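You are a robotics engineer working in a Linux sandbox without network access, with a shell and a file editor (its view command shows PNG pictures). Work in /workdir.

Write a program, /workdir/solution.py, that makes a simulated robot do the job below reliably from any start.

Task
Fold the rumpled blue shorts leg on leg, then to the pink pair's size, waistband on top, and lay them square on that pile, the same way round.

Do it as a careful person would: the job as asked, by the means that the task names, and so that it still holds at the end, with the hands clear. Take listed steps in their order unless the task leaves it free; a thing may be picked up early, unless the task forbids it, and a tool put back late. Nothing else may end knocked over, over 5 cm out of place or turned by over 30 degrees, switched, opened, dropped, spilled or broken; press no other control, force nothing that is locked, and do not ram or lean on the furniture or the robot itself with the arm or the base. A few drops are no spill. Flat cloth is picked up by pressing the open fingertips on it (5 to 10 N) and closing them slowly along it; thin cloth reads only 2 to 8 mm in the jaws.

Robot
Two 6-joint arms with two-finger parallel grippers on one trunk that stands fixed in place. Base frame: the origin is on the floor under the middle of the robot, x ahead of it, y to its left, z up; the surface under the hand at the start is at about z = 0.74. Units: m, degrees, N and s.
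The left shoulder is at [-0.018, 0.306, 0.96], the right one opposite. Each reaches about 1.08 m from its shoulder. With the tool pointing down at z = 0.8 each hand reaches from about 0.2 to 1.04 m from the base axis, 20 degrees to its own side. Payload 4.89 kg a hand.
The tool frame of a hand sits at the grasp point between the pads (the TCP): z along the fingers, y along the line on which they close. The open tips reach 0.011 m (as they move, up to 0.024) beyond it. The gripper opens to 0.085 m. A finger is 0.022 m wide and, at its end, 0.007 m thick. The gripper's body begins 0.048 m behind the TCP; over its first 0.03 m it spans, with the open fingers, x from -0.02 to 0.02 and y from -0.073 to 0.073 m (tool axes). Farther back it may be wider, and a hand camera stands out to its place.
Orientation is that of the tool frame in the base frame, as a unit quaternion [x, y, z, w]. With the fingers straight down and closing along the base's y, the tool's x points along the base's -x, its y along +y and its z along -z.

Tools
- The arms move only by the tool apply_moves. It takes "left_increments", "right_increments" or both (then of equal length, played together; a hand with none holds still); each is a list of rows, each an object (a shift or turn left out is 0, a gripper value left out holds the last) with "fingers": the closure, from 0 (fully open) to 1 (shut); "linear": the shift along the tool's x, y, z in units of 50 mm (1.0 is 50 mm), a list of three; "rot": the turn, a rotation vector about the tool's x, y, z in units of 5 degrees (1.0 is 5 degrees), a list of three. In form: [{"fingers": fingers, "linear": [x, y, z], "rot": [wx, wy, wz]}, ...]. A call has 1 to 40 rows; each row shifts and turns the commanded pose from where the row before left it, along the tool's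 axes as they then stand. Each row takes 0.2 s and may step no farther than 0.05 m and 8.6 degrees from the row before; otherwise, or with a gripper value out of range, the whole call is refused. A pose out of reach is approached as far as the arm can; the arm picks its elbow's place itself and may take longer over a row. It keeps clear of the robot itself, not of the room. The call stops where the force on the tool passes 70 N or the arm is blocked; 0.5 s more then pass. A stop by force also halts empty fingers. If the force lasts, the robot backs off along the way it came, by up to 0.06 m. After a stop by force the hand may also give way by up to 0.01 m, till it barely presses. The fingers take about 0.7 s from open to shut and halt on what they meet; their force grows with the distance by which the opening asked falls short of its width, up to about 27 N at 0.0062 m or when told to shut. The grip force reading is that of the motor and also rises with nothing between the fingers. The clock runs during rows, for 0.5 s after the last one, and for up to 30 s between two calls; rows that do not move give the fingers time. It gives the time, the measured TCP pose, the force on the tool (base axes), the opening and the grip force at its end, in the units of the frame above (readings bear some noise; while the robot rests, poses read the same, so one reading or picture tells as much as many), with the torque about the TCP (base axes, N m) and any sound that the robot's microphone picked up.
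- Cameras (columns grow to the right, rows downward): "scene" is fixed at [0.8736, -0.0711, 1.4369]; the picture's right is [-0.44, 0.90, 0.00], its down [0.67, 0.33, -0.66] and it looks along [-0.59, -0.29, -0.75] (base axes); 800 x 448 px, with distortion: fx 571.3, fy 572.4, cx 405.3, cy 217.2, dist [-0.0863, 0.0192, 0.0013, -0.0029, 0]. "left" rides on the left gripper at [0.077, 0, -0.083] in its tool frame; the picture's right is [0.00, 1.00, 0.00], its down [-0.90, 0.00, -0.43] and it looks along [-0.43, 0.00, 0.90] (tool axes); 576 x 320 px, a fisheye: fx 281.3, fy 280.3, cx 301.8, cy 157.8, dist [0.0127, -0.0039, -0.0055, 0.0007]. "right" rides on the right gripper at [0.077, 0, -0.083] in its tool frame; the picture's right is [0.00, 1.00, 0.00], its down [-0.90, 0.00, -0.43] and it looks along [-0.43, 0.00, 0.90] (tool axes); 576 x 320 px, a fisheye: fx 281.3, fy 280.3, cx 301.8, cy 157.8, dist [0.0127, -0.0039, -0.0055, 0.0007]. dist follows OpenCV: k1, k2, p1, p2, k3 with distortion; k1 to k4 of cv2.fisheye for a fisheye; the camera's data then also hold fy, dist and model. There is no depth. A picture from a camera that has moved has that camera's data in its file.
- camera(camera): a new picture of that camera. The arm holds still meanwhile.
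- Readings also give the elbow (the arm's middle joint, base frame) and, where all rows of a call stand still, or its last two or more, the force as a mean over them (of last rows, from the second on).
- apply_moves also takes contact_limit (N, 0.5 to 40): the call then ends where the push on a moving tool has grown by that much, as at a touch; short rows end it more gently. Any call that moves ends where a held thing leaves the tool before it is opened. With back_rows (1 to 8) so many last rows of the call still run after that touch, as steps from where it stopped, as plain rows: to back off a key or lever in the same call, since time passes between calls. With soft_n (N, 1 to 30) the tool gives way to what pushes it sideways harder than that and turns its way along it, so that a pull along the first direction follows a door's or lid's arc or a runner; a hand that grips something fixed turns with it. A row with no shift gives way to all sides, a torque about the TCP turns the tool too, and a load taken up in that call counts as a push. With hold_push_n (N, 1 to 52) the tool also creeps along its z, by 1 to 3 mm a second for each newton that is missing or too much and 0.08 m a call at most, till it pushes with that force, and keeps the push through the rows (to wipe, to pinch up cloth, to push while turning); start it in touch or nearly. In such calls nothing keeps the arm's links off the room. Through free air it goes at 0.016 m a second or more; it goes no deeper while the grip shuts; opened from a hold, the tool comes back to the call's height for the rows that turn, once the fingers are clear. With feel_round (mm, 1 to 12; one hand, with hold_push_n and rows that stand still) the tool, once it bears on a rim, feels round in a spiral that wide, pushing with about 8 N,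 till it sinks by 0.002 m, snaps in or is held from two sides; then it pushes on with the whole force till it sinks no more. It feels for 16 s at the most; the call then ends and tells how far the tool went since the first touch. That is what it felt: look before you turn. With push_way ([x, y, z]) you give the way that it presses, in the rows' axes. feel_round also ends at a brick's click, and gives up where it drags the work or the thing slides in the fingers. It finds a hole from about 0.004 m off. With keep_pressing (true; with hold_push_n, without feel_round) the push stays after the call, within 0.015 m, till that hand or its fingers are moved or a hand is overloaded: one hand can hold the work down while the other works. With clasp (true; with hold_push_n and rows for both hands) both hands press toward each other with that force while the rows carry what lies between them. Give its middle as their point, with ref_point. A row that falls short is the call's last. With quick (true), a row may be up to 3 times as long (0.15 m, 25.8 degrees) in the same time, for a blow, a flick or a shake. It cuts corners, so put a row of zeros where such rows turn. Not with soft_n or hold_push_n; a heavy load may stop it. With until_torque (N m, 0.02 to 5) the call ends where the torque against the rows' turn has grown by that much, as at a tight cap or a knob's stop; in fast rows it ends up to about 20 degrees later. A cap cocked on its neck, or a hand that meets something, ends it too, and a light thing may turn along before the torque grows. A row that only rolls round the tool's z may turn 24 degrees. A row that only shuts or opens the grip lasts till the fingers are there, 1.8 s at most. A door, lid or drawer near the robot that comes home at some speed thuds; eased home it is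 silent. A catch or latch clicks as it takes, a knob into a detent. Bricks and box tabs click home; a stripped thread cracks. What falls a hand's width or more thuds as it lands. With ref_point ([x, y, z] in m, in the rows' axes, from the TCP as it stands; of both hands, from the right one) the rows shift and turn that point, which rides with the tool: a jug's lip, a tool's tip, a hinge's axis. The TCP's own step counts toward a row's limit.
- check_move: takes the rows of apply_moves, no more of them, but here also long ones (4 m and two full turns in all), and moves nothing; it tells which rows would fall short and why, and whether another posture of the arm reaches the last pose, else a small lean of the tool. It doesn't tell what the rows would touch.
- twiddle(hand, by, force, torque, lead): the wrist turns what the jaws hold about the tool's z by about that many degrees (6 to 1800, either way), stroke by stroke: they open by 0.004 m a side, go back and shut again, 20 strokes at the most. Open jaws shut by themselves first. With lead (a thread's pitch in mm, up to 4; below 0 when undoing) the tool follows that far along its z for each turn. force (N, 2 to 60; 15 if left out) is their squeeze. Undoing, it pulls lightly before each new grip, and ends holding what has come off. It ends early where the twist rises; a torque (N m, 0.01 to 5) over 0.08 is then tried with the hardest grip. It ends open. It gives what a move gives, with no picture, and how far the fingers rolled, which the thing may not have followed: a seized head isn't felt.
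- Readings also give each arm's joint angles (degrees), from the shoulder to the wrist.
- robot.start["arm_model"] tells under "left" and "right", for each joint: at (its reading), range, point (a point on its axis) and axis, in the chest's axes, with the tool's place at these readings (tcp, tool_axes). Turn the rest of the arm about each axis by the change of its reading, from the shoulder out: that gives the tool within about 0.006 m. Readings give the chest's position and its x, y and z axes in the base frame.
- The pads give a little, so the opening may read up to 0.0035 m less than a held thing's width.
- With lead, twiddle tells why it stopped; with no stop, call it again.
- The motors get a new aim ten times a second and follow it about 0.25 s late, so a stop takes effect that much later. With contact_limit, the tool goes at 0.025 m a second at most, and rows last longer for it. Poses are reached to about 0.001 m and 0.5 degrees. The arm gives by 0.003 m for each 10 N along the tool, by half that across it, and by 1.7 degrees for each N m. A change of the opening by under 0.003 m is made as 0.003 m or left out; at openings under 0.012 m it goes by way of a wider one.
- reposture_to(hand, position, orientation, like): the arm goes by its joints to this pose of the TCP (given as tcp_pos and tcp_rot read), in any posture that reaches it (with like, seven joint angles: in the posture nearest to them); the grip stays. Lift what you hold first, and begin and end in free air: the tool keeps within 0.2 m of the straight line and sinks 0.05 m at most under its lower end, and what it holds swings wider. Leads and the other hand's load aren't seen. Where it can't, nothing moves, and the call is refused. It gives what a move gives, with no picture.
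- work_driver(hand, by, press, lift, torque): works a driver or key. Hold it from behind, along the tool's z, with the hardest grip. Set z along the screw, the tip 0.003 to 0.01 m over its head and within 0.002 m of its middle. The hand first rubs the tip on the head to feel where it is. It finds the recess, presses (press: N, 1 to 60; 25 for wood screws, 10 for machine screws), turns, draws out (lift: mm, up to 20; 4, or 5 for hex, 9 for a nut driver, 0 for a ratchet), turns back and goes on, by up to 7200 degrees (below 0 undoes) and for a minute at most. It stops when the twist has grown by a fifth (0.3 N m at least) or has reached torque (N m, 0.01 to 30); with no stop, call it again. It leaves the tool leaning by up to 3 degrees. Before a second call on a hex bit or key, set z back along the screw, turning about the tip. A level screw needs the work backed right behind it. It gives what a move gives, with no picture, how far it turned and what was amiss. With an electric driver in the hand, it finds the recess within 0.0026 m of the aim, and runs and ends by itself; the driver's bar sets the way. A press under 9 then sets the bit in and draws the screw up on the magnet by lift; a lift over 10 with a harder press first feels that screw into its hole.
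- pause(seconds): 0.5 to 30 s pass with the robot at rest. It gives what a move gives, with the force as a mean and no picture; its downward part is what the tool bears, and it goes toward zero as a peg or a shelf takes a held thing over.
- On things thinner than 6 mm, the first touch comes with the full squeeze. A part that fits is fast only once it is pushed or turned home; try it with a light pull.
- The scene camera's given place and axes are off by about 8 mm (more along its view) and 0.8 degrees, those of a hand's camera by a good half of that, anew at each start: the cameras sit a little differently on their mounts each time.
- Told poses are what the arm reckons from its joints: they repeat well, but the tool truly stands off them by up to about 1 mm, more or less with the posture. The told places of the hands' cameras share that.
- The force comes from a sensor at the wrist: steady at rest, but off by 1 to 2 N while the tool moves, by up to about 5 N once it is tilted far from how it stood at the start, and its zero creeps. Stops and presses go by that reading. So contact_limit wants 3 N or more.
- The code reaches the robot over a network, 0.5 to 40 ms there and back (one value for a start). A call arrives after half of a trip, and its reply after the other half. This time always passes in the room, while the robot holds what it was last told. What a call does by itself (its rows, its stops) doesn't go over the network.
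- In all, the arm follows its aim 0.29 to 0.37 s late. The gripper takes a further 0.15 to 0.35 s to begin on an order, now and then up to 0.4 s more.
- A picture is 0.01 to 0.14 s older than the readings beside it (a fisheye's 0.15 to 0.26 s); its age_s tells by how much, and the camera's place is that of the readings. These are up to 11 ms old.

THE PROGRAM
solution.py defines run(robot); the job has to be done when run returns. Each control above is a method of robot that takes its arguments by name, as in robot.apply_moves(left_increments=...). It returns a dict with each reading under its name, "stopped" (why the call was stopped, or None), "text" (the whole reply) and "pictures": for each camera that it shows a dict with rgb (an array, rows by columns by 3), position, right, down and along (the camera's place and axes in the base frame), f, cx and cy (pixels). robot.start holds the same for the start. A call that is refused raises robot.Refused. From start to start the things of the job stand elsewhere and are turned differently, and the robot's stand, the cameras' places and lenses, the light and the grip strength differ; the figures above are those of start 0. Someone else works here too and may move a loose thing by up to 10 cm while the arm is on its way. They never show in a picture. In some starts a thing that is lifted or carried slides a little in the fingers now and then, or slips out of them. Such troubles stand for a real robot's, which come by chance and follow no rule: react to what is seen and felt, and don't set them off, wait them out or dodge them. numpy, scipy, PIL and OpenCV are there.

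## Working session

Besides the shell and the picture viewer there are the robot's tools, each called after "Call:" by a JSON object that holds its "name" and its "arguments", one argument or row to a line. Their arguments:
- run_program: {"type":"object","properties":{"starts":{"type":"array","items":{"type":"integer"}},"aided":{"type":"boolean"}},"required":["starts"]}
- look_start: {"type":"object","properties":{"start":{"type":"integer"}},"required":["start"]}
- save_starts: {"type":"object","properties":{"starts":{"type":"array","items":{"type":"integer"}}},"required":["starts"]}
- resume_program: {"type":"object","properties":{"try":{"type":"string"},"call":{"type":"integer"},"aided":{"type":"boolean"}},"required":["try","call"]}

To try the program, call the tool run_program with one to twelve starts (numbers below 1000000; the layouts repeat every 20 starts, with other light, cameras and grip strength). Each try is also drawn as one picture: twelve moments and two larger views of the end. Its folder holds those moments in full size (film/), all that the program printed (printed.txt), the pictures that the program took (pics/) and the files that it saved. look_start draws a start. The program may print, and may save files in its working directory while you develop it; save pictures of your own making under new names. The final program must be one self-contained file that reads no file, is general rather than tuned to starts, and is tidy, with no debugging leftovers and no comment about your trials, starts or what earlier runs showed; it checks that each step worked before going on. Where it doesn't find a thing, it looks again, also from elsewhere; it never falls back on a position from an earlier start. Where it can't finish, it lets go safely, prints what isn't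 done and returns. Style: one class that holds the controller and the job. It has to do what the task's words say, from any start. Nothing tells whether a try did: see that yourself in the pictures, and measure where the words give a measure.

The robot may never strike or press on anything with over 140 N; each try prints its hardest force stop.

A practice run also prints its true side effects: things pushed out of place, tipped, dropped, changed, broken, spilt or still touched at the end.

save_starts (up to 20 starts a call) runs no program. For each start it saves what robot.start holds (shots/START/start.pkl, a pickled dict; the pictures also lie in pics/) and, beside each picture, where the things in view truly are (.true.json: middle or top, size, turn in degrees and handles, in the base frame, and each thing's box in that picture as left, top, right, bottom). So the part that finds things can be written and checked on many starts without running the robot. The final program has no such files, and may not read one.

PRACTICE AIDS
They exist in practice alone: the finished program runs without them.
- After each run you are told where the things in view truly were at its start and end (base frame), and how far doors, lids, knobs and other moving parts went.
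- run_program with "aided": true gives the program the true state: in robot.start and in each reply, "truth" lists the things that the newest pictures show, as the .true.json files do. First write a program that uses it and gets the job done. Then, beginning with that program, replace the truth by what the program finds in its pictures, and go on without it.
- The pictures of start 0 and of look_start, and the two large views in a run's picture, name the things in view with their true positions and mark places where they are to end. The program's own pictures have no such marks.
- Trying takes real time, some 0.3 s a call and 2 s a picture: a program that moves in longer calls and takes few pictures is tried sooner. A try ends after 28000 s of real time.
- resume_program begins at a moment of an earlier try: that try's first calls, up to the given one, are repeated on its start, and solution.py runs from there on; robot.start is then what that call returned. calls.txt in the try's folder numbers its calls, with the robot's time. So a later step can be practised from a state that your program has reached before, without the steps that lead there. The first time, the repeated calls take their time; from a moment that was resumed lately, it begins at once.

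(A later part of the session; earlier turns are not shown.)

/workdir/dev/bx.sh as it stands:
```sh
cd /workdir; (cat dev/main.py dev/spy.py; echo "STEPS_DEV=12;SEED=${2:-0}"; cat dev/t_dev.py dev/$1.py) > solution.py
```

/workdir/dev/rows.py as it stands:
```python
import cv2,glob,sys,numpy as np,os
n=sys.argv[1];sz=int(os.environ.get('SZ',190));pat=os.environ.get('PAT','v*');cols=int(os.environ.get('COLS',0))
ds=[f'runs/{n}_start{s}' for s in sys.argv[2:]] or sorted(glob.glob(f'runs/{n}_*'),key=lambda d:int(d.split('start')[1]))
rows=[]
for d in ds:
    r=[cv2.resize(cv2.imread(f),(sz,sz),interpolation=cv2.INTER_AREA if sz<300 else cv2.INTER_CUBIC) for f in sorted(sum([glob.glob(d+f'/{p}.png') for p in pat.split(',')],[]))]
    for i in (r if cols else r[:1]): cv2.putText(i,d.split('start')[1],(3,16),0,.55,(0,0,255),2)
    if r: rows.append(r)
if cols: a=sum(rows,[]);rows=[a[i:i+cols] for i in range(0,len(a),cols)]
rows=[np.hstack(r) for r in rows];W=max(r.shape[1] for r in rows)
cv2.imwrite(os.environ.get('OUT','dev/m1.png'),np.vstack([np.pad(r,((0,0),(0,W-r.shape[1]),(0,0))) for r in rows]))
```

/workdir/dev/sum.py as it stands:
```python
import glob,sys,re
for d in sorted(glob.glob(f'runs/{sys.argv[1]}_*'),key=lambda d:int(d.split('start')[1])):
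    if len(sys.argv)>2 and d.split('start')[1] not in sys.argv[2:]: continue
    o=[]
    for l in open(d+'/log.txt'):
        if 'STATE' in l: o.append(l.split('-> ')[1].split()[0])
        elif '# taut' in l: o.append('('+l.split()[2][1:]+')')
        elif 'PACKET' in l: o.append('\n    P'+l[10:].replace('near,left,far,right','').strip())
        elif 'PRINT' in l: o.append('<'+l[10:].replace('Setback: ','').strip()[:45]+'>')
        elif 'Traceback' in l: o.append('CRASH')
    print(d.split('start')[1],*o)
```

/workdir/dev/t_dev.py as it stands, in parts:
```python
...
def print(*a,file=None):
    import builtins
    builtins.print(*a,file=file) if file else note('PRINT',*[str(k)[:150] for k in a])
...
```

Call:
{"name": "run_program", "arguments": {
  "starts": [20,21,22,23,25,26,27,28,30,33,36,38],
  "aided": true
}}

```text
start 20: the program ran to its end; ended at 140 s after 80 calls; force stops 0; side effects: none; picture: runs/032_start20/film.png
truly, at the start (base frame, m): blue shorts middle [0.58, -0.301, 0.762], its own corners (two of the hem, then the upper outer ends) [[0.577, -0.32, 0.741], [0.613, -0.212, 0.741], [0.501, -0.314, 0.778], [0.668, -0.246, 0.741]], the middle of its top edge [0.614, -0.246, 0.741], 28% lying open; white miniature middle [0.569, 0.107, 0.768], turned -84.0 degrees; teal miniature middle [0.505, 0.107, 0.768], turned -86.0 degrees; orange miniature middle [0.633, 0.107, 0.768], turned -95.0 degrees; red miniature middle [0.569, 0.171, 0.768], turned -89.0 degrees; purple miniature middle [0.505, 0.171, 0.768], turned -91.0 degrees; blue miniature middle [0.633, 0.171, 0.768], turned -87.0 degrees; ribboned lid middle [0.402, 0.17, 0.769], turned 0.0 degrees; pink miniature middle [0.569, 0.235, 0.768], turned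 -94.0 degrees; folded pink shorts middle [0.522, -0.766, 0.764], turned -89.0 degrees; yellow miniature middle [0.505, 0.235, 0.768], turned -96.0 degrees; green miniature middle [0.633, 0.235, 0.768], turned -92.0 degrees; folded grey shorts middle [0.504, -0.781, 0.748], turned -91.0 degrees
truly, at the end (base frame, m): blue shorts middle [0.724, -0.241, 0.748], its own corners (two of the hem, then the upper outer ends) [[0.54, -0.038, 0.763], [0.551, -0.034, 0.742], [0.715, -0.477, 0.751], [0.712, -0.471, 0.775]], the middle of its top edge [0.877, -0.453, 0.77], 47% lying open; white miniature middle [0.569, 0.107, 0.768], turned -84.0 degrees; orange miniature middle [0.633, 0.107, 0.768], turned -95.0 degrees; teal miniature middle [0.505, 0.107, 0.768], turned -86.0 degrees

start 21: the program ran to its end; ended at 129 s after 83 calls; force stops 0; side effects: none; picture: runs/032_start21/film.png
truly, at the start (base frame, m): blue shorts middle [0.495, -0.09, 0.762], its own corners (two of the hem, then the upper outer ends) [[0.492, -0.109, 0.741], [0.53, -0.002, 0.741], [0.416, -0.102, 0.778], [0.584, -0.036, 0.741]], the middle of its top edge [0.53, -0.036, 0.741], 28% lying open; orange miniature middle [0.533, 0.307, 0.768], turned -95.0 degrees; white miniature middle [0.469, 0.307, 0.768], turned -84.0 degrees; teal miniature middle [0.405, 0.307, 0.768], turned -86.0 degrees; blue miniature middle [0.533, 0.371, 0.768], turned -87.0 degrees; red miniature middle [0.469, 0.371, 0.768], turned -89.0 degrees; purple miniature middle [0.405, 0.371, 0.768], turned -91.0 degrees; folded pink shorts middle [0.422, -0.566, 0.764], turned -89.0 degrees; green miniature middle [0.533, 0.435, 0.768], turned -92.0 degrees; pink miniature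 middle [0.469, 0.435, 0.768], turned -94.0 degrees; folded grey shorts middle [0.404, -0.581, 0.748], turned -91.0 degrees; ribboned lid middle [0.302, 0.37, 0.769], turned 0.0 degrees; yellow miniature middle [0.405, 0.435, 0.768], turned -96.0 degrees
truly, at the end (base frame, m): blue shorts middle [0.63, -0.049, 0.748], its own corners (two of the hem, then the upper outer ends) [[0.488, 0.152, 0.741], [0.43, 0.161, 0.752], [0.602, -0.287, 0.755], [0.604, -0.246, 0.741]], the middle of its top edge [0.77, -0.269, 0.753], 50% lying open; white miniature middle [0.469, 0.307, 0.768], turned -84.0 degrees; orange miniature middle [0.533, 0.307, 0.768], turned -95.0 degrees; teal miniature middle [0.405, 0.307, 0.768], turned -86.0 degrees

start 22: the program ran to its end; ended at 61 s after 37 calls; force stops 0; side effects: none; picture: runs/032_start22/film.png
truly, at the start (base frame, m): blue shorts middle [0.498, -0.071, 0.762], its own corners (two of the hem, then the upper outer ends) [[0.49, -0.09, 0.741], [0.55, 0.008, 0.741], [0.418, -0.067, 0.778], [0.595, -0.037, 0.741]], the middle of its top edge [0.542, -0.026, 0.741], 28% lying open; folded pink shorts middle [0.472, -0.566, 0.764], turned -89.0 degrees; folded grey shorts middle [0.454, -0.581, 0.748], turned -91.0 degrees; orange miniature middle [0.583, 0.307, 0.768], turned -95.0 degrees; white miniature middle [0.519, 0.307, 0.768], turned -84.0 degrees; teal miniature middle [0.455, 0.307, 0.768], turned -86.0 degrees; blue miniature middle [0.583, 0.371, 0.768], turned -87.0 degrees; red miniature middle [0.519, 0.371, 0.768], turned -89.0 degrees; purple miniature middle [0.455, 0.371, 0.768], turned -91.0 degrees
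truly, at the end (base frame, m): blue shorts middle [0.507, -0.045, 0.75], its own corners (two of the hem, then the upper outer ends) [[0.472, -0.027, 0.741], [0.692, 0.038, 0.741], [0.751, -0.109, 0.752], [0.482, -0.2, 0.741]], the middle of its top edge [0.594, -0.206, 0.752], 54% lying open; white miniature middle [0.519, 0.307, 0.768], turned -84.0 degrees; orange miniature middle [0.583, 0.307, 0.768], turned -95.0 degrees; teal miniature middle [0.455, 0.307, 0.768], turned -86.0 degrees

start 23: the program ran to its end; ended at 142 s after 83 calls; force stops 0; side effects: none; picture: runs/032_start23/film.png
truly, at the start (base frame, m): blue shorts middle [0.509, -0.177, 0.762], its own corners (two of the hem, then the upper outer ends) [[0.503, -0.196, 0.741], [0.553, -0.094, 0.741], [0.429, -0.18, 0.778], [0.603, -0.134, 0.741]], the middle of its top edge [0.549, -0.127, 0.741], 28% lying open; folded pink shorts middle [0.522, -0.666, 0.764], turned -89.0 degrees; folded grey shorts middle [0.504, -0.681, 0.748], turned -91.0 degrees; teal miniature middle [0.505, 0.207, 0.768], turned -86.0 degrees; white miniature middle [0.569, 0.207, 0.768], turned -84.0 degrees; orange miniature middle [0.633, 0.207, 0.768], turned -95.0 degrees; ribboned lid middle [0.402, 0.27, 0.769], turned 0.0 degrees; purple miniature middle [0.505, 0.271, 0.768], turned -91.0 degrees; red miniature middle [0.569, 0.271, 0.768], turned -89.0 degrees
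truly, at the end (base frame, m): blue shorts middle [0.726, -0.145, 0.747], its own corners (two of the hem, then the upper outer ends) [[0.615, 0.039, 0.741], [0.532, 0.07, 0.752], [0.701, -0.371, 0.78], [0.726, -0.375, 0.745]], the middle of its top edge [0.874, -0.364, 0.767], 49% lying open; white miniature middle [0.569, 0.207, 0.768], turned -84.0 degrees; orange miniature middle [0.633, 0.207, 0.768], turned -95.0 degrees; teal miniature middle [0.505, 0.207, 0.768], turned -86.0 degrees

start 25: the program ran to its end; ended at 168 s after 95 calls; force stops 0; side effects: none; picture: runs/032_start25/film.png
truly, at the start (base frame, m): blue shorts middle [0.63, -0.298, 0.762], its own corners (two of the hem, then the upper outer ends) [[0.623, -0.317, 0.741], [0.678, -0.217, 0.741], [0.55, -0.298, 0.778], [0.726, -0.259, 0.741]], the middle of its top edge [0.672, -0.25, 0.741], 28% lying open; folded pink shorts middle [0.572, -0.716, 0.764], turned -89.0 degrees; folded grey shorts middle [0.554, -0.731, 0.748], turned -91.0 degrees; teal miniature middle [0.555, 0.157, 0.768], turned -86.0 degrees; white miniature middle [0.619, 0.157, 0.768], turned -84.0 degrees; orange miniature middle [0.683, 0.157, 0.768], turned -95.0 degrees; purple miniature middle [0.555, 0.221, 0.768], turned -91.0 degrees; red miniature middle [0.619, 0.221, 0.768], turned -89.0 degrees; ribboned lid middle [0.452, 0.22, 0.769], turned 0.0 degrees; blue miniature middle [0.683, 0.221, 0.768], turned -87.0 degrees; yellow miniature middle [0.555, 0.285, 0.768], turned -96.0 degrees; pink miniature middle [0.619, 0.285, 0.768], turned -94.0 degrees; green miniature middle [0.683, 0.285, 0.768], turned -92.0 degrees
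truly, at the end (base frame, m): blue shorts middle [0.781, -0.205, 0.747], its own corners (two of the hem, then the upper outer ends) [[0.618, 0.027, 0.752], [0.596, -0.012, 0.742], [0.787, -0.444, 0.76], [0.764, -0.421, 0.762]], the middle of its top edge [0.926, -0.422, 0.77], 48% lying open; white miniature middle [0.619, 0.157, 0.768], turned -84.0 degrees; orange miniature middle [0.683, 0.157, 0.768], turned -95.0 degrees; teal miniature middle [0.555, 0.157, 0.768], turned -86.0 degrees

start 26: the program ran to its end; ended at 180 s after 99 calls; force stops 0; side effects: none; picture: runs/032_start26/film.png
truly, at the start (base frame, m): blue shorts middle [0.515, 0.039, 0.762], its own corners (two of the hem, then the upper outer ends) [[0.511, 0.02, 0.741], [0.554, 0.125, 0.741], [0.436, 0.031, 0.778], [0.606, 0.088, 0.741]], the middle of its top edge [0.552, 0.091, 0.741], 28% lying open; orange miniature middle [0.533, 0.507, 0.768], turned -95.0 degrees; white miniature middle [0.469, 0.507, 0.768], turned -84.0 degrees; teal miniature middle [0.405, 0.507, 0.768], turned -86.0 degrees; blue miniature middle [0.533, 0.571, 0.768], turned -87.0 degrees; red miniature middle [0.469, 0.571, 0.768], turned -89.0 degrees; purple miniature middle [0.405, 0.571, 0.768], turned -91.0 degrees; green miniature middle [0.533, 0.635, 0.768], turned -92.0 degrees; pink miniature middle [0.469, 0.635, 0.768], turned -94.0 degrees; ribboned lid middle [0.302, 0.57, 0.769], turned 0.0 degrees; yellow miniature middle [0.405, 0.635, 0.768], turned -96.0 degrees; folded pink shorts middle [0.422, -0.366, 0.764], turned -89.0 degrees; folded grey shorts middle [0.404, -0.381, 0.748], turned -91.0 degrees
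truly, at the end (base frame, m): blue shorts middle [0.62, 0.154, 0.747], its own corners (two of the hem, then the upper outer ends) [[0.472, 0.371, 0.741], [0.431, 0.369, 0.757], [0.599, -0.072, 0.772], [0.608, -0.077, 0.743]], the middle of its top edge [0.771, -0.066, 0.75], 49% lying open; white miniature middle [0.469, 0.507, 0.768], turned -84.0 degrees; orange miniature middle [0.533, 0.507, 0.768], turned -95.0 degrees; teal miniature middle [0.405, 0.507, 0.768], turned -86.0 degrees

start 27: the program ran to its end; ended at 133 s after 84 calls; force stops 0; side effects: none; picture: runs/032_start27/film.png
truly, at the start (base frame, m): blue shorts middle [0.664, 0.021, 0.762], its own corners (two of the hem, then the upper outer ends) [[0.653, 0.005, 0.741], [0.731, 0.088, 0.741], [0.587, 0.042, 0.778], [0.767, 0.034, 0.741]], the middle of its top edge [0.717, 0.056, 0.741], 28% lying open; folded pink shorts middle [0.622, -0.466, 0.764], turned -89.0 degrees; folded grey shorts middle [0.604, -0.481, 0.748], turned -91.0 degrees; teal miniature middle [0.605, 0.407, 0.768], turned -86.0 degrees; white miniature middle [0.669, 0.407, 0.768], turned -84.0 degrees; orange miniature middle [0.733, 0.407, 0.768], turned -95.0 degrees; purple miniature middle [0.605, 0.471, 0.768], turned -91.0 degrees; ribboned lid middle [0.502, 0.47, 0.769], turned 0.0 degrees; red miniature middle [0.669, 0.471, 0.768], turned -89.0 degrees; blue miniature middle [0.733, 0.471, 0.768], turned -87.0 degrees; yellow miniature middle [0.605, 0.535, 0.768], turned -96.0 degrees; pink miniature middle [0.669, 0.535, 0.768], turned -94.0 degrees; green miniature middle [0.733, 0.535, 0.768], turned -92.0 degrees
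truly, at the end (base frame, m): blue shorts middle [0.785, 0.069, 0.753], its own corners (two of the hem, then the upper outer ends) [[0.658, 0.236, 0.741], [0.592, 0.238, 0.752], [0.752, -0.095, 0.769], [0.811, -0.079, 0.741]], the middle of its top edge [0.699, -0.057, 0.757], 44% lying open; white miniature middle [0.669, 0.407, 0.768], turned -84.0 degrees; orange miniature middle [0.733, 0.407, 0.768], turned -95.0 degrees; teal miniature middle [0.605, 0.407, 0.768], turned -86.0 degrees

start 28: the program ran to its end; ended at 58 s after 38 calls; force stops 0; side effects: none; picture: runs/032_start28/film.png
truly, at the start (base frame, m): blue shorts middle [0.671, -0.003, 0.762], its own corners (two of the hem, then the upper outer ends) [[0.668, -0.022, 0.741], [0.706, 0.085, 0.741], [0.592, -0.015, 0.778], [0.76, 0.051, 0.741]], the middle of its top edge [0.705, 0.051, 0.741], 28% lying open; teal miniature middle [0.605, 0.407, 0.768], turned -86.0 degrees; white miniature middle [0.669, 0.407, 0.768], turned -84.0 degrees; folded pink shorts middle [0.622, -0.466, 0.764], turned -89.0 degrees; orange miniature middle [0.733, 0.407, 0.768], turned -95.0 degrees; folded grey shorts middle [0.604, -0.481, 0.748], turned -91.0 degrees; purple miniature middle [0.605, 0.471, 0.768], turned -91.0 degrees; red miniature middle [0.669, 0.471, 0.768], turned -89.0 degrees; ribboned lid middle [0.502, 0.47, 0.769], turned 0.0 degrees; blue miniature middle [0.733, 0.471, 0.768], turned -87.0 degrees; yellow miniature middle [0.605, 0.535, 0.768], turned -96.0 degrees; pink miniature middle [0.669, 0.535, 0.768], turned -94.0 degrees; green miniature middle [0.733, 0.535, 0.768], turned -92.0 degrees
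truly, at the end (base frame, m): blue shorts middle [0.638, -0.018, 0.749], its own corners (two of the hem, then the upper outer ends) [[0.61, -0.003, 0.741], [0.875, 0.048, 0.741], [0.878, -0.081, 0.752], [0.599, -0.21, 0.741]], the middle of its top edge [0.721, -0.18, 0.751], 55% lying open; white miniature middle [0.669, 0.407, 0.768], turned -84.0 degrees; orange miniature middle [0.733, 0.407, 0.768], turned -95.0 degrees; teal miniature middle [0.605, 0.407, 0.768], turned -86.0 degrees

start 30: the program ran to its end; ended at 122 s after 68 calls; force stops 0; side effects: none; picture: runs/032_start30/film.png
truly, at the start (base frame, m): blue shorts middle [0.649, 0.014, 0.762], its own corners (two of the hem, then the upper outer ends) [[0.648, -0.006, 0.741], [0.673, 0.105, 0.741], [0.572, -0.008, 0.778], [0.731, 0.077, 0.741]], the middle of its top edge [0.677, 0.071, 0.741], 28% lying open; orange miniature middle [0.683, 0.457, 0.768], turned -95.0 degrees; white miniature middle [0.619, 0.457, 0.768], turned -84.0 degrees; teal miniature middle [0.555, 0.457, 0.768], turned -86.0 degrees; folded pink shorts middle [0.572, -0.416, 0.764], turned -89.0 degrees; folded grey shorts middle [0.554, -0.431, 0.748], turned -91.0 degrees; blue miniature middle [0.683, 0.521, 0.768], turned -87.0 degrees; red miniature middle [0.619, 0.521, 0.768], turned -89.0 degrees; purple miniature middle [0.555, 0.521, 0.768], turned -91.0 degrees; green miniature middle [0.683, 0.585, 0.768], turned -92.0 degrees; ribboned lid middle [0.452, 0.52, 0.769], turned 0.0 degrees; pink miniature middle [0.619, 0.585, 0.768], turned -94.0 degrees
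truly, at the end (base frame, m): blue shorts middle [0.603, 0.09, 0.748], its own corners (two of the hem, then the upper outer ends) [[0.831, -0.103, 0.748], [0.8, 0.275, 0.741], [0.373, 0.256, 0.768], [0.414, -0.041, 0.779]], the middle of its top edge [0.366, 0.073, 0.763], 79% lying open; white miniature middle [0.619, 0.457, 0.768], turned -84.0 degrees; orange miniature middle [0.683, 0.457, 0.768], turned -95.0 degrees; teal miniature middle [0.555, 0.457, 0.768], turned -86.0 degrees

start 33: the program ran to its end; ended at 120 s after 64 calls; force stops 0; side effects: none; picture: runs/032_start33/film.png
truly, at the start (base frame, m): blue shorts middle [0.526, 0.079, 0.762], its own corners (two of the hem, then the upper outer ends) [[0.52, 0.06, 0.741], [0.573, 0.16, 0.741], [0.446, 0.079, 0.778], [0.622, 0.118, 0.741]], the middle of its top edge [0.568, 0.127, 0.741], 28% lying open; orange miniature middle [0.583, 0.457, 0.768], turned -95.0 degrees; white miniature middle [0.519, 0.457, 0.768], turned -84.0 degrees; folded pink shorts middle [0.472, -0.416, 0.764], turned -89.0 degrees; teal miniature middle [0.455, 0.457, 0.768], turned -86.0 degrees; folded grey shorts middle [0.454, -0.431, 0.748], turned -91.0 degrees; blue miniature middle [0.583, 0.521, 0.768], turned -87.0 degrees; red miniature middle [0.519, 0.521, 0.768], turned -89.0 degrees; purple miniature middle [0.455, 0.521, 0.768], turned -91.0 degrees; ribboned lid middle [0.352, 0.52, 0.769], turned 0.0 degrees; green miniature middle [0.583, 0.585, 0.768], turned -92.0 degrees; pink miniature middle [0.519, 0.585, 0.768], turned -94.0 degrees; yellow miniature middle [0.455, 0.585, 0.768], turned -96.0 degrees
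truly, at the end (base frame, m): blue shorts middle [0.546, 0.077, 0.751], its own corners (two of the hem, then the upper outer ends) [[0.71, -0.072, 0.747], [0.733, 0.242, 0.742], [0.341, 0.189, 0.777], [0.363, -0.01, 0.758]], the middle of its top edge [0.297, 0.063, 0.762], 73% lying open; white miniature middle [0.519, 0.457, 0.768], turned -84.0 degrees; orange miniature middle [0.583, 0.457, 0.768], turned -95.0 degrees; teal miniature middle [0.455, 0.457, 0.768], turned -86.0 degrees

start 36: the program ran to its end; ended at 179 s after 99 calls; force stops 0; side effects: none; picture: runs/032_start36/film.png
truly, at the start (base frame, m): blue shorts middle [0.469, -0.177, 0.762], its own corners (two of the hem, then the upper outer ends) [[0.468, -0.197, 0.741], [0.495, -0.086, 0.741], [0.392, -0.197, 0.778], [0.552, -0.115, 0.741]], the middle of its top edge [0.498, -0.12, 0.741], 28% lying open; folded pink shorts middle [0.422, -0.666, 0.764], turned -89.0 degrees; folded grey shorts middle [0.404, -0.68, 0.748], turned -91.0 degrees; orange miniature middle [0.533, 0.207, 0.768], turned -95.0 degrees; white miniature middle [0.469, 0.207, 0.768], turned -84.0 degrees; teal miniature middle [0.405, 0.207, 0.768], turned -86.0 degrees; blue miniature middle [0.533, 0.271, 0.768], turned -87.0 degrees; red miniature middle [0.469, 0.271, 0.768], turned -89.0 degrees; purple miniature middle [0.405, 0.271, 0.768], turned -91.0 degrees
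truly, at the end (base frame, m): blue shorts middle [0.625, -0.151, 0.748], its own corners (two of the hem, then the upper outer ends) [[0.519, 0.037, 0.741], [0.437, 0.059, 0.75], [0.606, -0.384, 0.773], [0.614, -0.369, 0.746]], the middle of its top edge [0.77, -0.361, 0.753], 48% lying open; white miniature middle [0.469, 0.207, 0.768], turned -84.0 degrees; orange miniature middle [0.533, 0.207, 0.768], turned -95.0 degrees; teal miniature middle [0.405, 0.207, 0.768], turned -86.0 degrees

start 38: the program ran to its end; ended at 55 s after 37 calls; force stops 0; side effects: none; picture: runs/032_start38/film.png
truly, at the start (base frame, m): blue shorts middle [0.738, 0.023, 0.762], its own corners (two of the hem, then the upper outer ends) [[0.735, 0.004, 0.741], [0.773, 0.111, 0.741], [0.659, 0.011, 0.778], [0.827, 0.077, 0.741]], the middle of its top edge [0.773, 0.077, 0.741], 28% lying open; folded pink shorts middle [0.722, -0.466, 0.764], turned -89.0 degrees; folded grey shorts middle [0.704, -0.48, 0.748], turned -91.0 degrees; teal miniature middle [0.705, 0.407, 0.768], turned -86.0 degrees; ribboned lid middle [0.602, 0.47, 0.769], turned 0.0 degrees
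truly, at the end (base frame, m): blue shorts middle [0.72, -0.027, 0.755], its own corners (two of the hem, then the upper outer ends) [[0.682, -0.004, 0.741], [0.912, 0.041, 0.741], [0.941, -0.106, 0.753], [0.66, -0.244, 0.746]], the middle of its top edge [0.805, -0.169, 0.771], 48% lying open; white miniature middle [0.769, 0.407, 0.768], turned -84.0 degrees; orange miniature middle [0.833, 0.407, 0.768], turned -95.0 degrees; teal miniature middle [0.705, 0.407, 0.768], turned -86.0 degrees
```

```bash
cd /workdir; python3 dev/sum.py 032; SZ=200 COLS=10 python3 dev/rows.py 032
```

```text
20 heap (.314) waist <v 0.42> (.322) waist badstrip
21 heap (.313) waist <v 0.7> (.335) flat badstrip
22 heap (.308) heap
23 heap (.315) waist <v 0.7> (.327) flat strip
25 heap (.306) waist <v 0.7> (.266) waist <v 0.42> (.252) waist badstrip
26 heap (.315) waist <v 0.7> (.322) waist <v 0.7> (.319) flat badstrip
27 heap (.313) waist <v 0.7> (.334) waist badstrip
28 heap (.303) heap
30 heap (.308) waist <v 0.7> <a pinch caught too little cloth> waist <v 0.42> (.259) heap
33 heap (.316) waist <v 0.42> <a pinch caught too little cloth> waist <v 0.7> (.234) heap
36 heap (.298) waist <v 0.7> (.343) waist <v 0.7> (.327) waist strip
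38 heap (.312) heap
```

View /workdir/dev/m1.png

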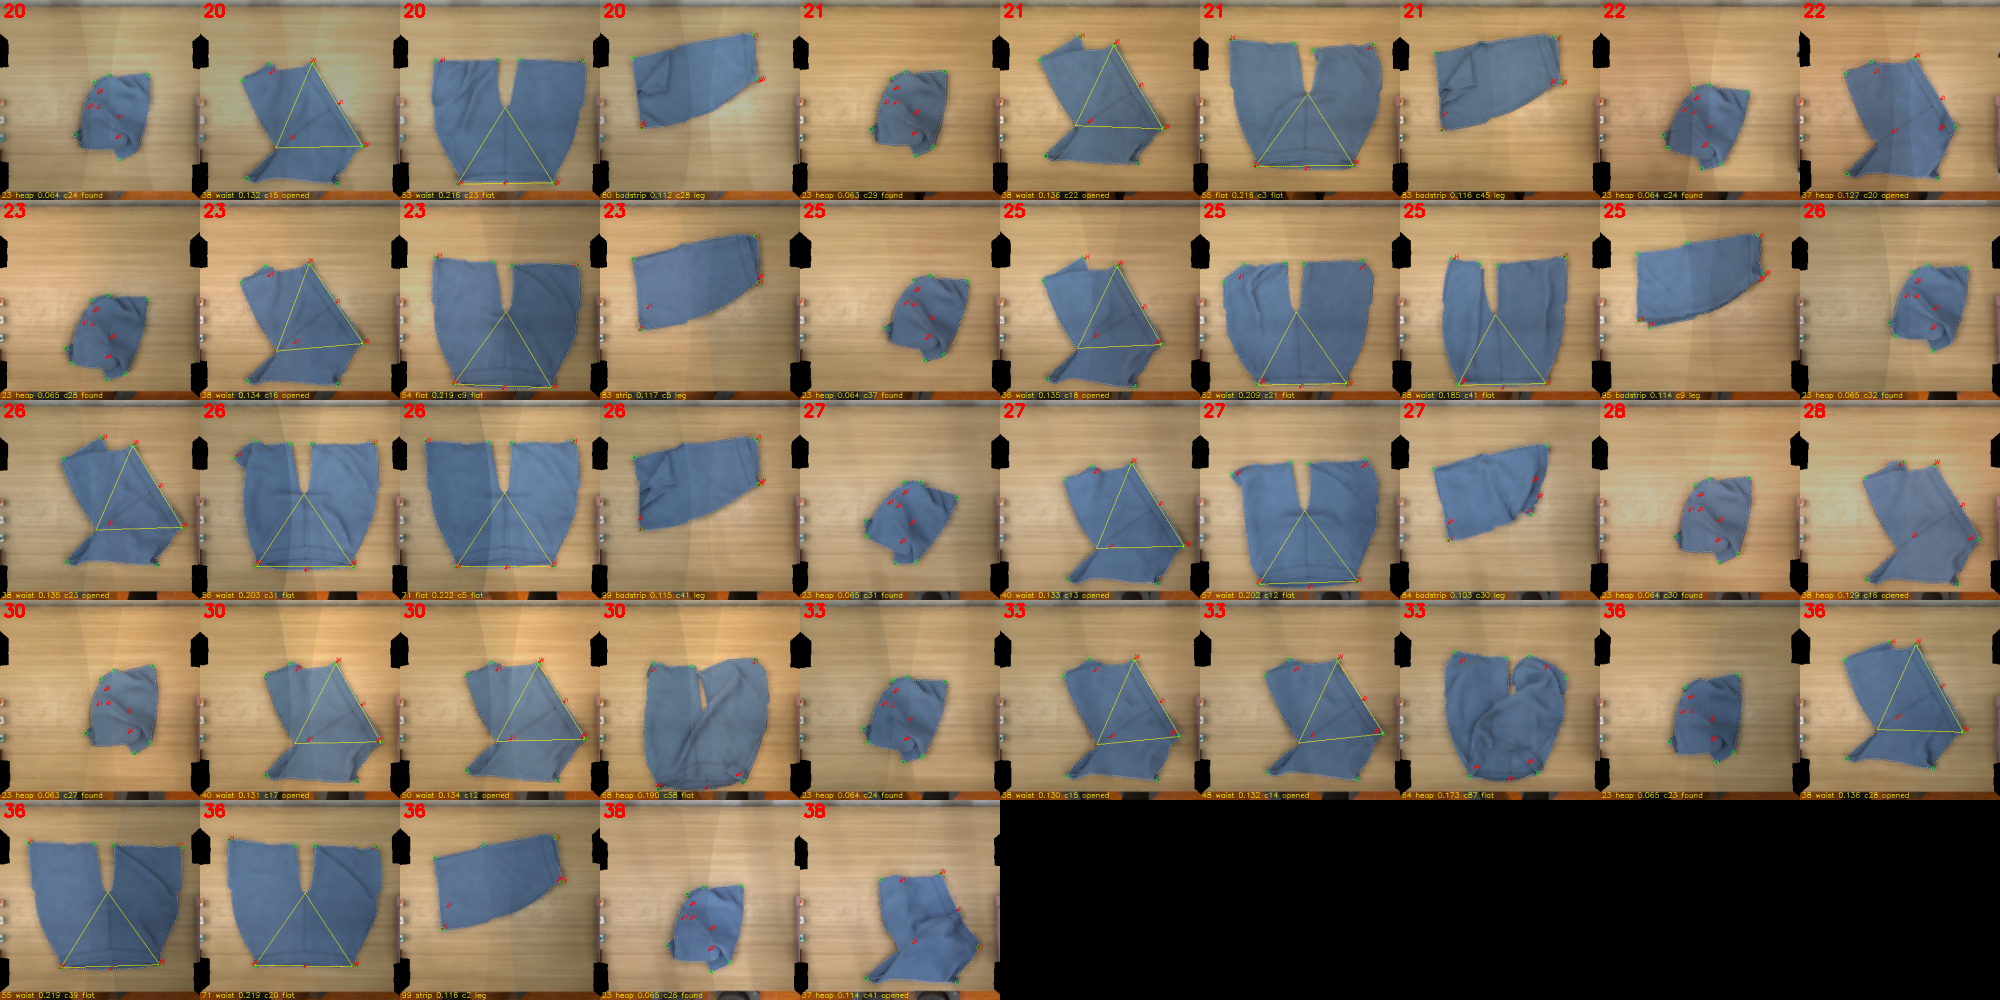

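```bash
cd /workdir
python3 - <<'E'
import cv2,glob,numpy as np
rows=[]
for s in (20,21,26,23,36,25):
    fs=sorted(glob.glob(f'runs/032_start{s}/s*_?.png'))
    ims=[cv2.imread(f) for f in fs]
    rows.append(np.hstack([cv2.resize(i[:,:576],(400,222)) for i in ims[:4]]+[cv2.resize(ims[2][:,576:1152],(400,222))]))
cv2.imwrite('dev/m1.png',np.vstack(rows))
E
grep -h STATE runs/032_start{25,30,33,28}/log.txt | cut -c1-150
```

```text
  # STATE found -> heap t 22 area 0.064 creases 37 [146, 112, 141, 140, 112, 106] None
  # STATE opened -> waist t 54 area 0.135 creases 18 [88, 118, 111, 91, 117, 84] [0.333 0.278 0.007]
  # STATE laid flat -> waist t 91 area 0.209 creases 21 [100, 115, 100, 94, 141, 145, 100] [0.33  0.267 0.009]
  # STATE laid flat -> waist t 130 area 0.185 creases 41 [111, 97, 109, 130, 105, 96] [0.326 0.257 0.007]
  # STATE leg on leg -> badstrip t 168 area 0.114 creases 9 [108, 109, 149, 100, 123, 116] None
  # STATE found -> heap t 21 area 0.063 creases 27 [146, 107, 136, 133, 108, 107] None
  # STATE opened -> waist t 58 area 0.131 creases 17 [83, 117, 107, 128, 120, 88] [0.334 0.279 0.005]
  # STATE opened -> waist t 81 area 0.134 creases 12 [101, 118, 92, 128, 113, 91] [0.329 0.284 0.009]
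  # STATE laid flat -> heap t 122 area 0.190 creases 58 [124, 133, 138, 118, 97] None
  # STATE found -> heap t 23 area 0.064 creases 24 [144, 110, 140, 132, 111, 132, 103] None
  # STATE opened -> waist t 60 area 0.130 creases 15 [90, 123, 101, 130, 123, 80] [0.33  0.281 0.005]
  # STATE opened -> waist t 81 area 0.132 creases 14 [100, 116, 103, 137, 124, 82] [0.321 0.284 0.007]
  # STATE laid flat -> heap t 120 area 0.173 creases 87 [149, 144, 139, 110, 124, 126] None
  # STATE found -> heap t 21 area 0.064 creases 30 [146, 108, 143, 133, 110, 105] None
  # STATE opened -> heap t 58 area 0.129 creases 16 [70, 131, 105, 119, 132, 89] None
```

View /workdir/dev/m1.png

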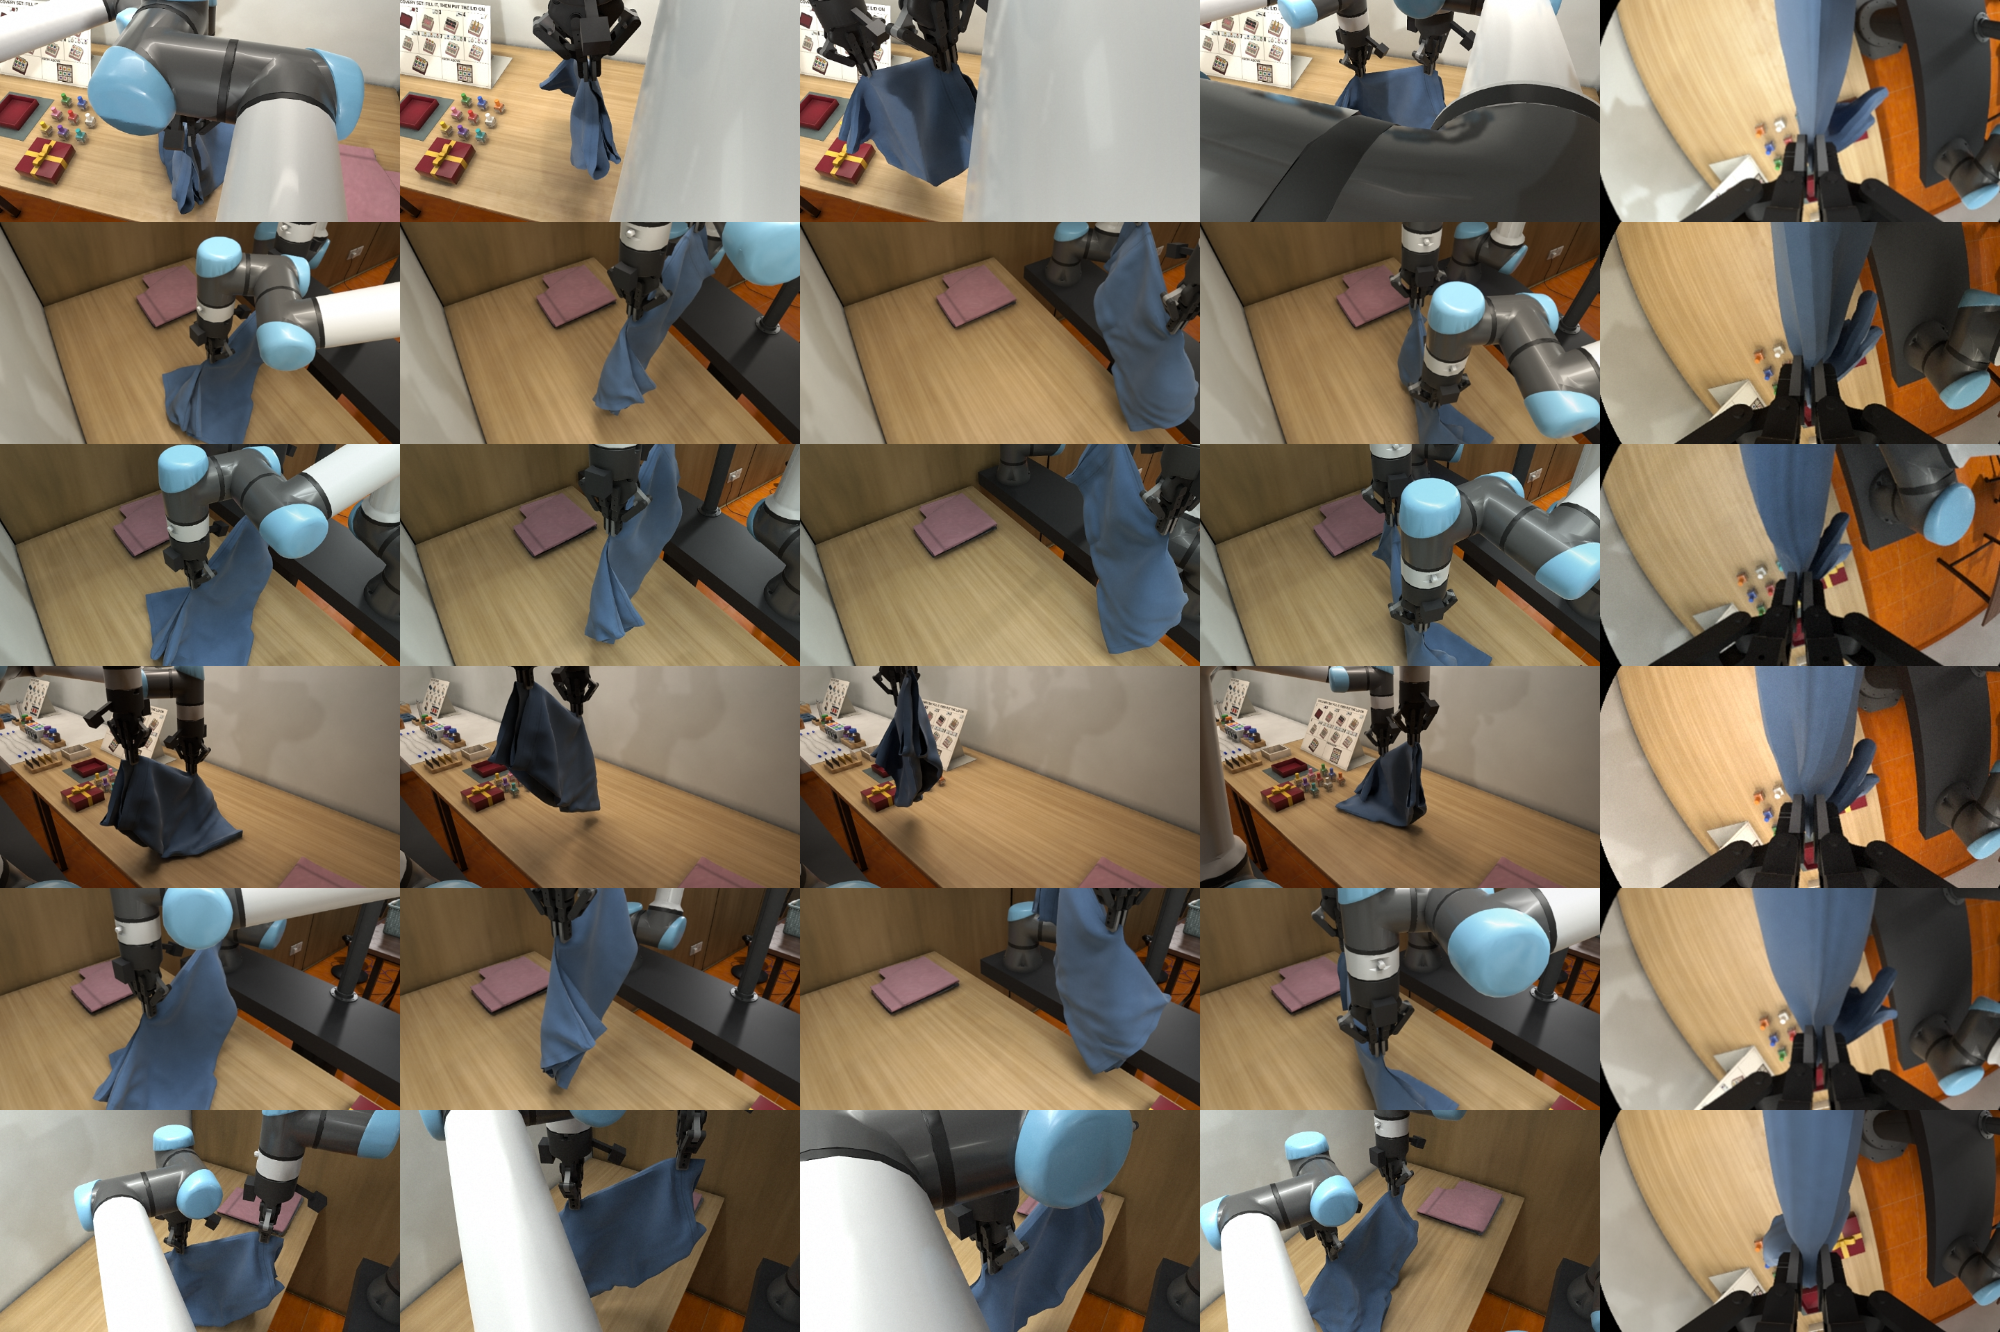

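```bash
cd /workdir && cat > dev/m3s.py <<'E'
import glob,sys,re,numpy as np,ast
def T(l):
    m=re.match(r'    T (\[\[.*?\]\]) (\[.*?\])',l)
    return np.array(ast.literal_eval(m[1])+[ast.literal_eval(m[2])]) if m else None
for n in sys.argv[1:]:
  for d in sorted(glob.glob(f'runs/{n}_*')):
    t=None;buf=[];prev=None;pl='';v=''
    for l in open(d+'/log.txt'):
        if l.startswith('    T'): t=T(l) if T(l) is not None else t
        elif 'PRINT m3' in l: v=l.split('m3')[1].strip()
        elif 'STATE' in l:
            if 'STATE leg on leg' in l and len(buf)>3 and buf[0].count('|')==2:
                ws=[re.findall(r' w([\d.]+)',b) for b in buf];ws=[w for w in ws if len(w)==2 and float(w[0])<20]
                if ws:
                    p=prev;mid=(p[2]+p[3])/2
                    print(d[5:].replace('_start','.'),v,l.split('-> ')[1].split()[0],'c',l.split('creases')[1].split()[0],'w',*ws[0],'->',*ws[-1],'| n off %.0f z %.0f'%(1000*(p[4,0]-mid[0]),1000*(p[4,2]-.74)),'| HH %.0f WW %.0f nW %.0f %.0f nH %.0f'%tuple(1000*np.linalg.norm((t[a]-t[b])[:2]) for a,b in((0,1),(2,3),(4,2),(4,3),(4,0))))
            prev=t;buf=[];pl=l
        elif l.startswith('[') and 'camera' not in l: buf.append(l)
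E
python3 dev/m3s.py 030 031 032; python3 - <<'E'
import cv2,glob,numpy as np
ims=[]
for s in (20,21,23,25,26,27,36):
    fs=sorted(glob.glob(f'runs/032_start{s}/s*_?.png'));ims.append(np.vstack([cv2.imread(f)[:,1152+150:1152+436] for f in fs[0:3:2]]))
cv2.imwrite('dev/m1.png',np.hstack(ims))
E
```

```text
030.1  strip c 2 w 4.8 3.7 -> 4.4 3.7 | n off -21 z 8 | HH 80 WW 25 nW 167 148 nH 472
030.11  strip c 0 w 6.0 5.3 -> 4.1 4.1 | n off 2 z 1 | HH 34 WW 8 nW 160 153 nH 507
030.13  strip c 18 w 4.5 3.8 -> 3.8 3.5 | n off -8 z 2 | HH 13 WW 13 nW 166 153 nH 512
030.14  strip c 3 w 6.4 4.8 -> 4.5 4.8 | n off -3 z 9 | HH 47 WW 56 nW 158 166 nH 497
030.17  badstrip c 36 w 4.9 4.6 -> 4.6 4.6 | n off -9 z 4 | HH 79 WW 43 nW 172 132 nH 482
030.19  strip c 1 w 4.8 7.6 -> 4.0 6.0 | n off 1 z 10 | HH 33 WW 25 nW 157 132 nH 496
030.5  strip c 2 w 5.0 4.0 -> 4.3 4.3 | n off 1 z 7 | HH 98 WW 11 nW 165 156 nH 473
030.9  strip c 1 w 6.4 4.1 -> 4.8 4.1 | n off -10 z 6 | HH 33 WW 8 nW 164 163 nH 523
031.20  strip c 2 w 6.5 4.1 -> 4.1 4.1 | n off -10 z 10 | HH 50 WW 57 nW 166 171 nH 503
031.22  badstrip c 28 w 3.6 8.8 -> 3.6 8.5 | n off -4 z 6 | HH 55 WW 23 nW 77 90 nH 313
031.23  badstrip c 55 w 5.3 4.4 -> 4.8 3.5 | n off 6 z 4 | HH 12 WW 21 nW 164 165 nH 526
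031.30  badstrip c 34 w 4.8 4.8 -> 4.4 4.4 | n off -16 z 11 | HH 62 WW 35 nW 180 147 nH 506
031.33  strip c 6 w 3.3 4.8 -> 3.5 4.8 | n off 1 z 11 | HH 20 WW 19 nW 168 169 nH 534
031.36  badstrip c 24 w 4.3 4.9 -> 4.3 4.9 | n off -2 z 13 | HH 18 WW 37 nW 151 163 nH 490
032.20  badstrip c 28 w 4.1 8.5 -> 4.1 3.7 | n off 2 z 4 | HH 12 WW 7 nW 164 166 nH 535
032.21  badstrip c 45 w 3.5 4.3 -> 3.5 4.3 | n off -15 z 9 | HH 59 WW 41 nW 169 168 nH 507
032.23  strip c 5 w 5.9 6.4 -> 5.3 4.8 | n off -13 z 11 | HH 89 WW 25 nW 173 148 nH 479
032.25  badstrip c 9 w 8.3 5.3 -> 8.9 5.0 | n off -16 z 2 | HH 45 WW 33 nW 141 162 nH 544
032.26  badstrip c 41 w 4.0 8.9 -> 3.3 7.9 | n off -7 z 1 | HH 41 WW 10 nW 172 163 nH 529
032.27  badstrip c 30 w 5.2 7.6 -> 4.8 7.6 | n off -20 z 14 | HH 66 WW 61 nW 65 114 nH 296
032.36  strip c 2 w 6.1 5.2 -> 4.3 4.3 | n off -5 z 8 | HH 85 WW 17 nW 166 156 nH 471
```

View /workdir/dev/m1.png

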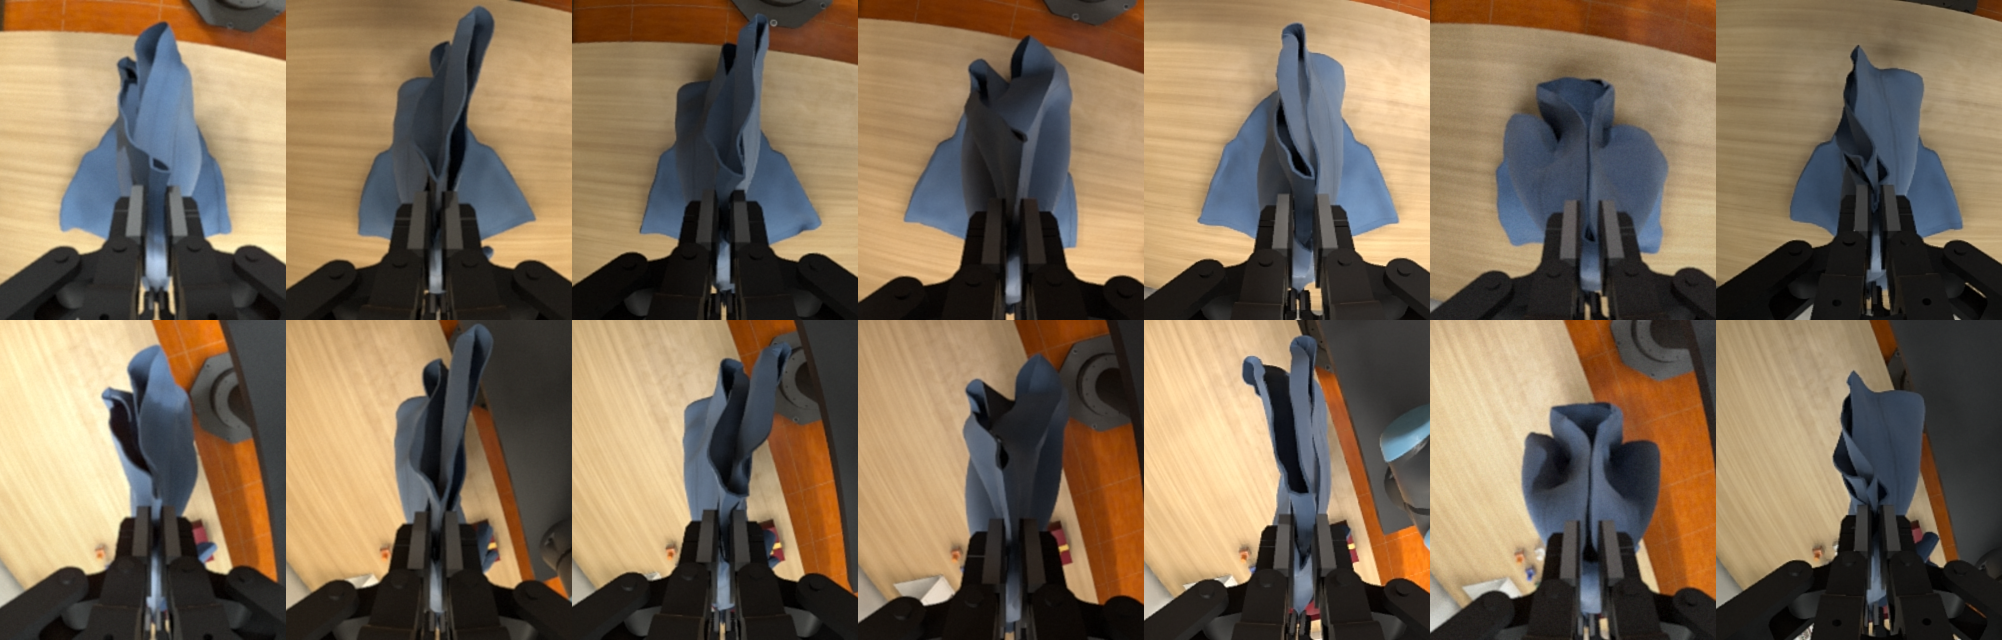

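```bash
cd /workdir
cat dev/mkdb.py; python3 dev/mkdb.py 031 & python3 dev/mkdb.py 032; wait; ls -la /tmp/db*
```

```text
import sys,glob,pickle;sys.path.insert(0,'/workdir/dev')
from off import *
from multiprocessing import Pool
def one(d):
    T=truths(d);R=[]
    for n,tag,F in surveys(d):
        if tag=='end' or len(F)<2: continue
        v=M.top_view([load(f) for f in F],.008);s=M.patch(v.blue)
        if not s: continue
        s.creases=M.creased(v,s);s.rgb=np.clip(crop(v.rgb,s.centre,.36),0,255).astype(np.uint8);del s.mask
        R.append((d[5:],n,tag,s,T.get(n,(None,None))))
    return R
if __name__=='__main__':
    with Pool(2) as p: R=sum(p.map(one,sorted(glob.glob(f'runs/{sys.argv[1]}_*'))),[])
    pickle.dump(R,open(f'/tmp/db{sys.argv[1]}.pkl','wb'))
-rw-r--r-- 1 agent agent  73227553 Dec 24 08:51 /tmp/db.pkl
-rw-r--r-- 1 agent agent 111129075 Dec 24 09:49 /tmp/db030.pkl
-rw-r--r-- 1 agent agent 100828346 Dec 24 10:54 /tmp/db031.pkl
-rw-r--r-- 1 agent agent  41525963 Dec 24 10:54 /tmp/db032.pkl
```

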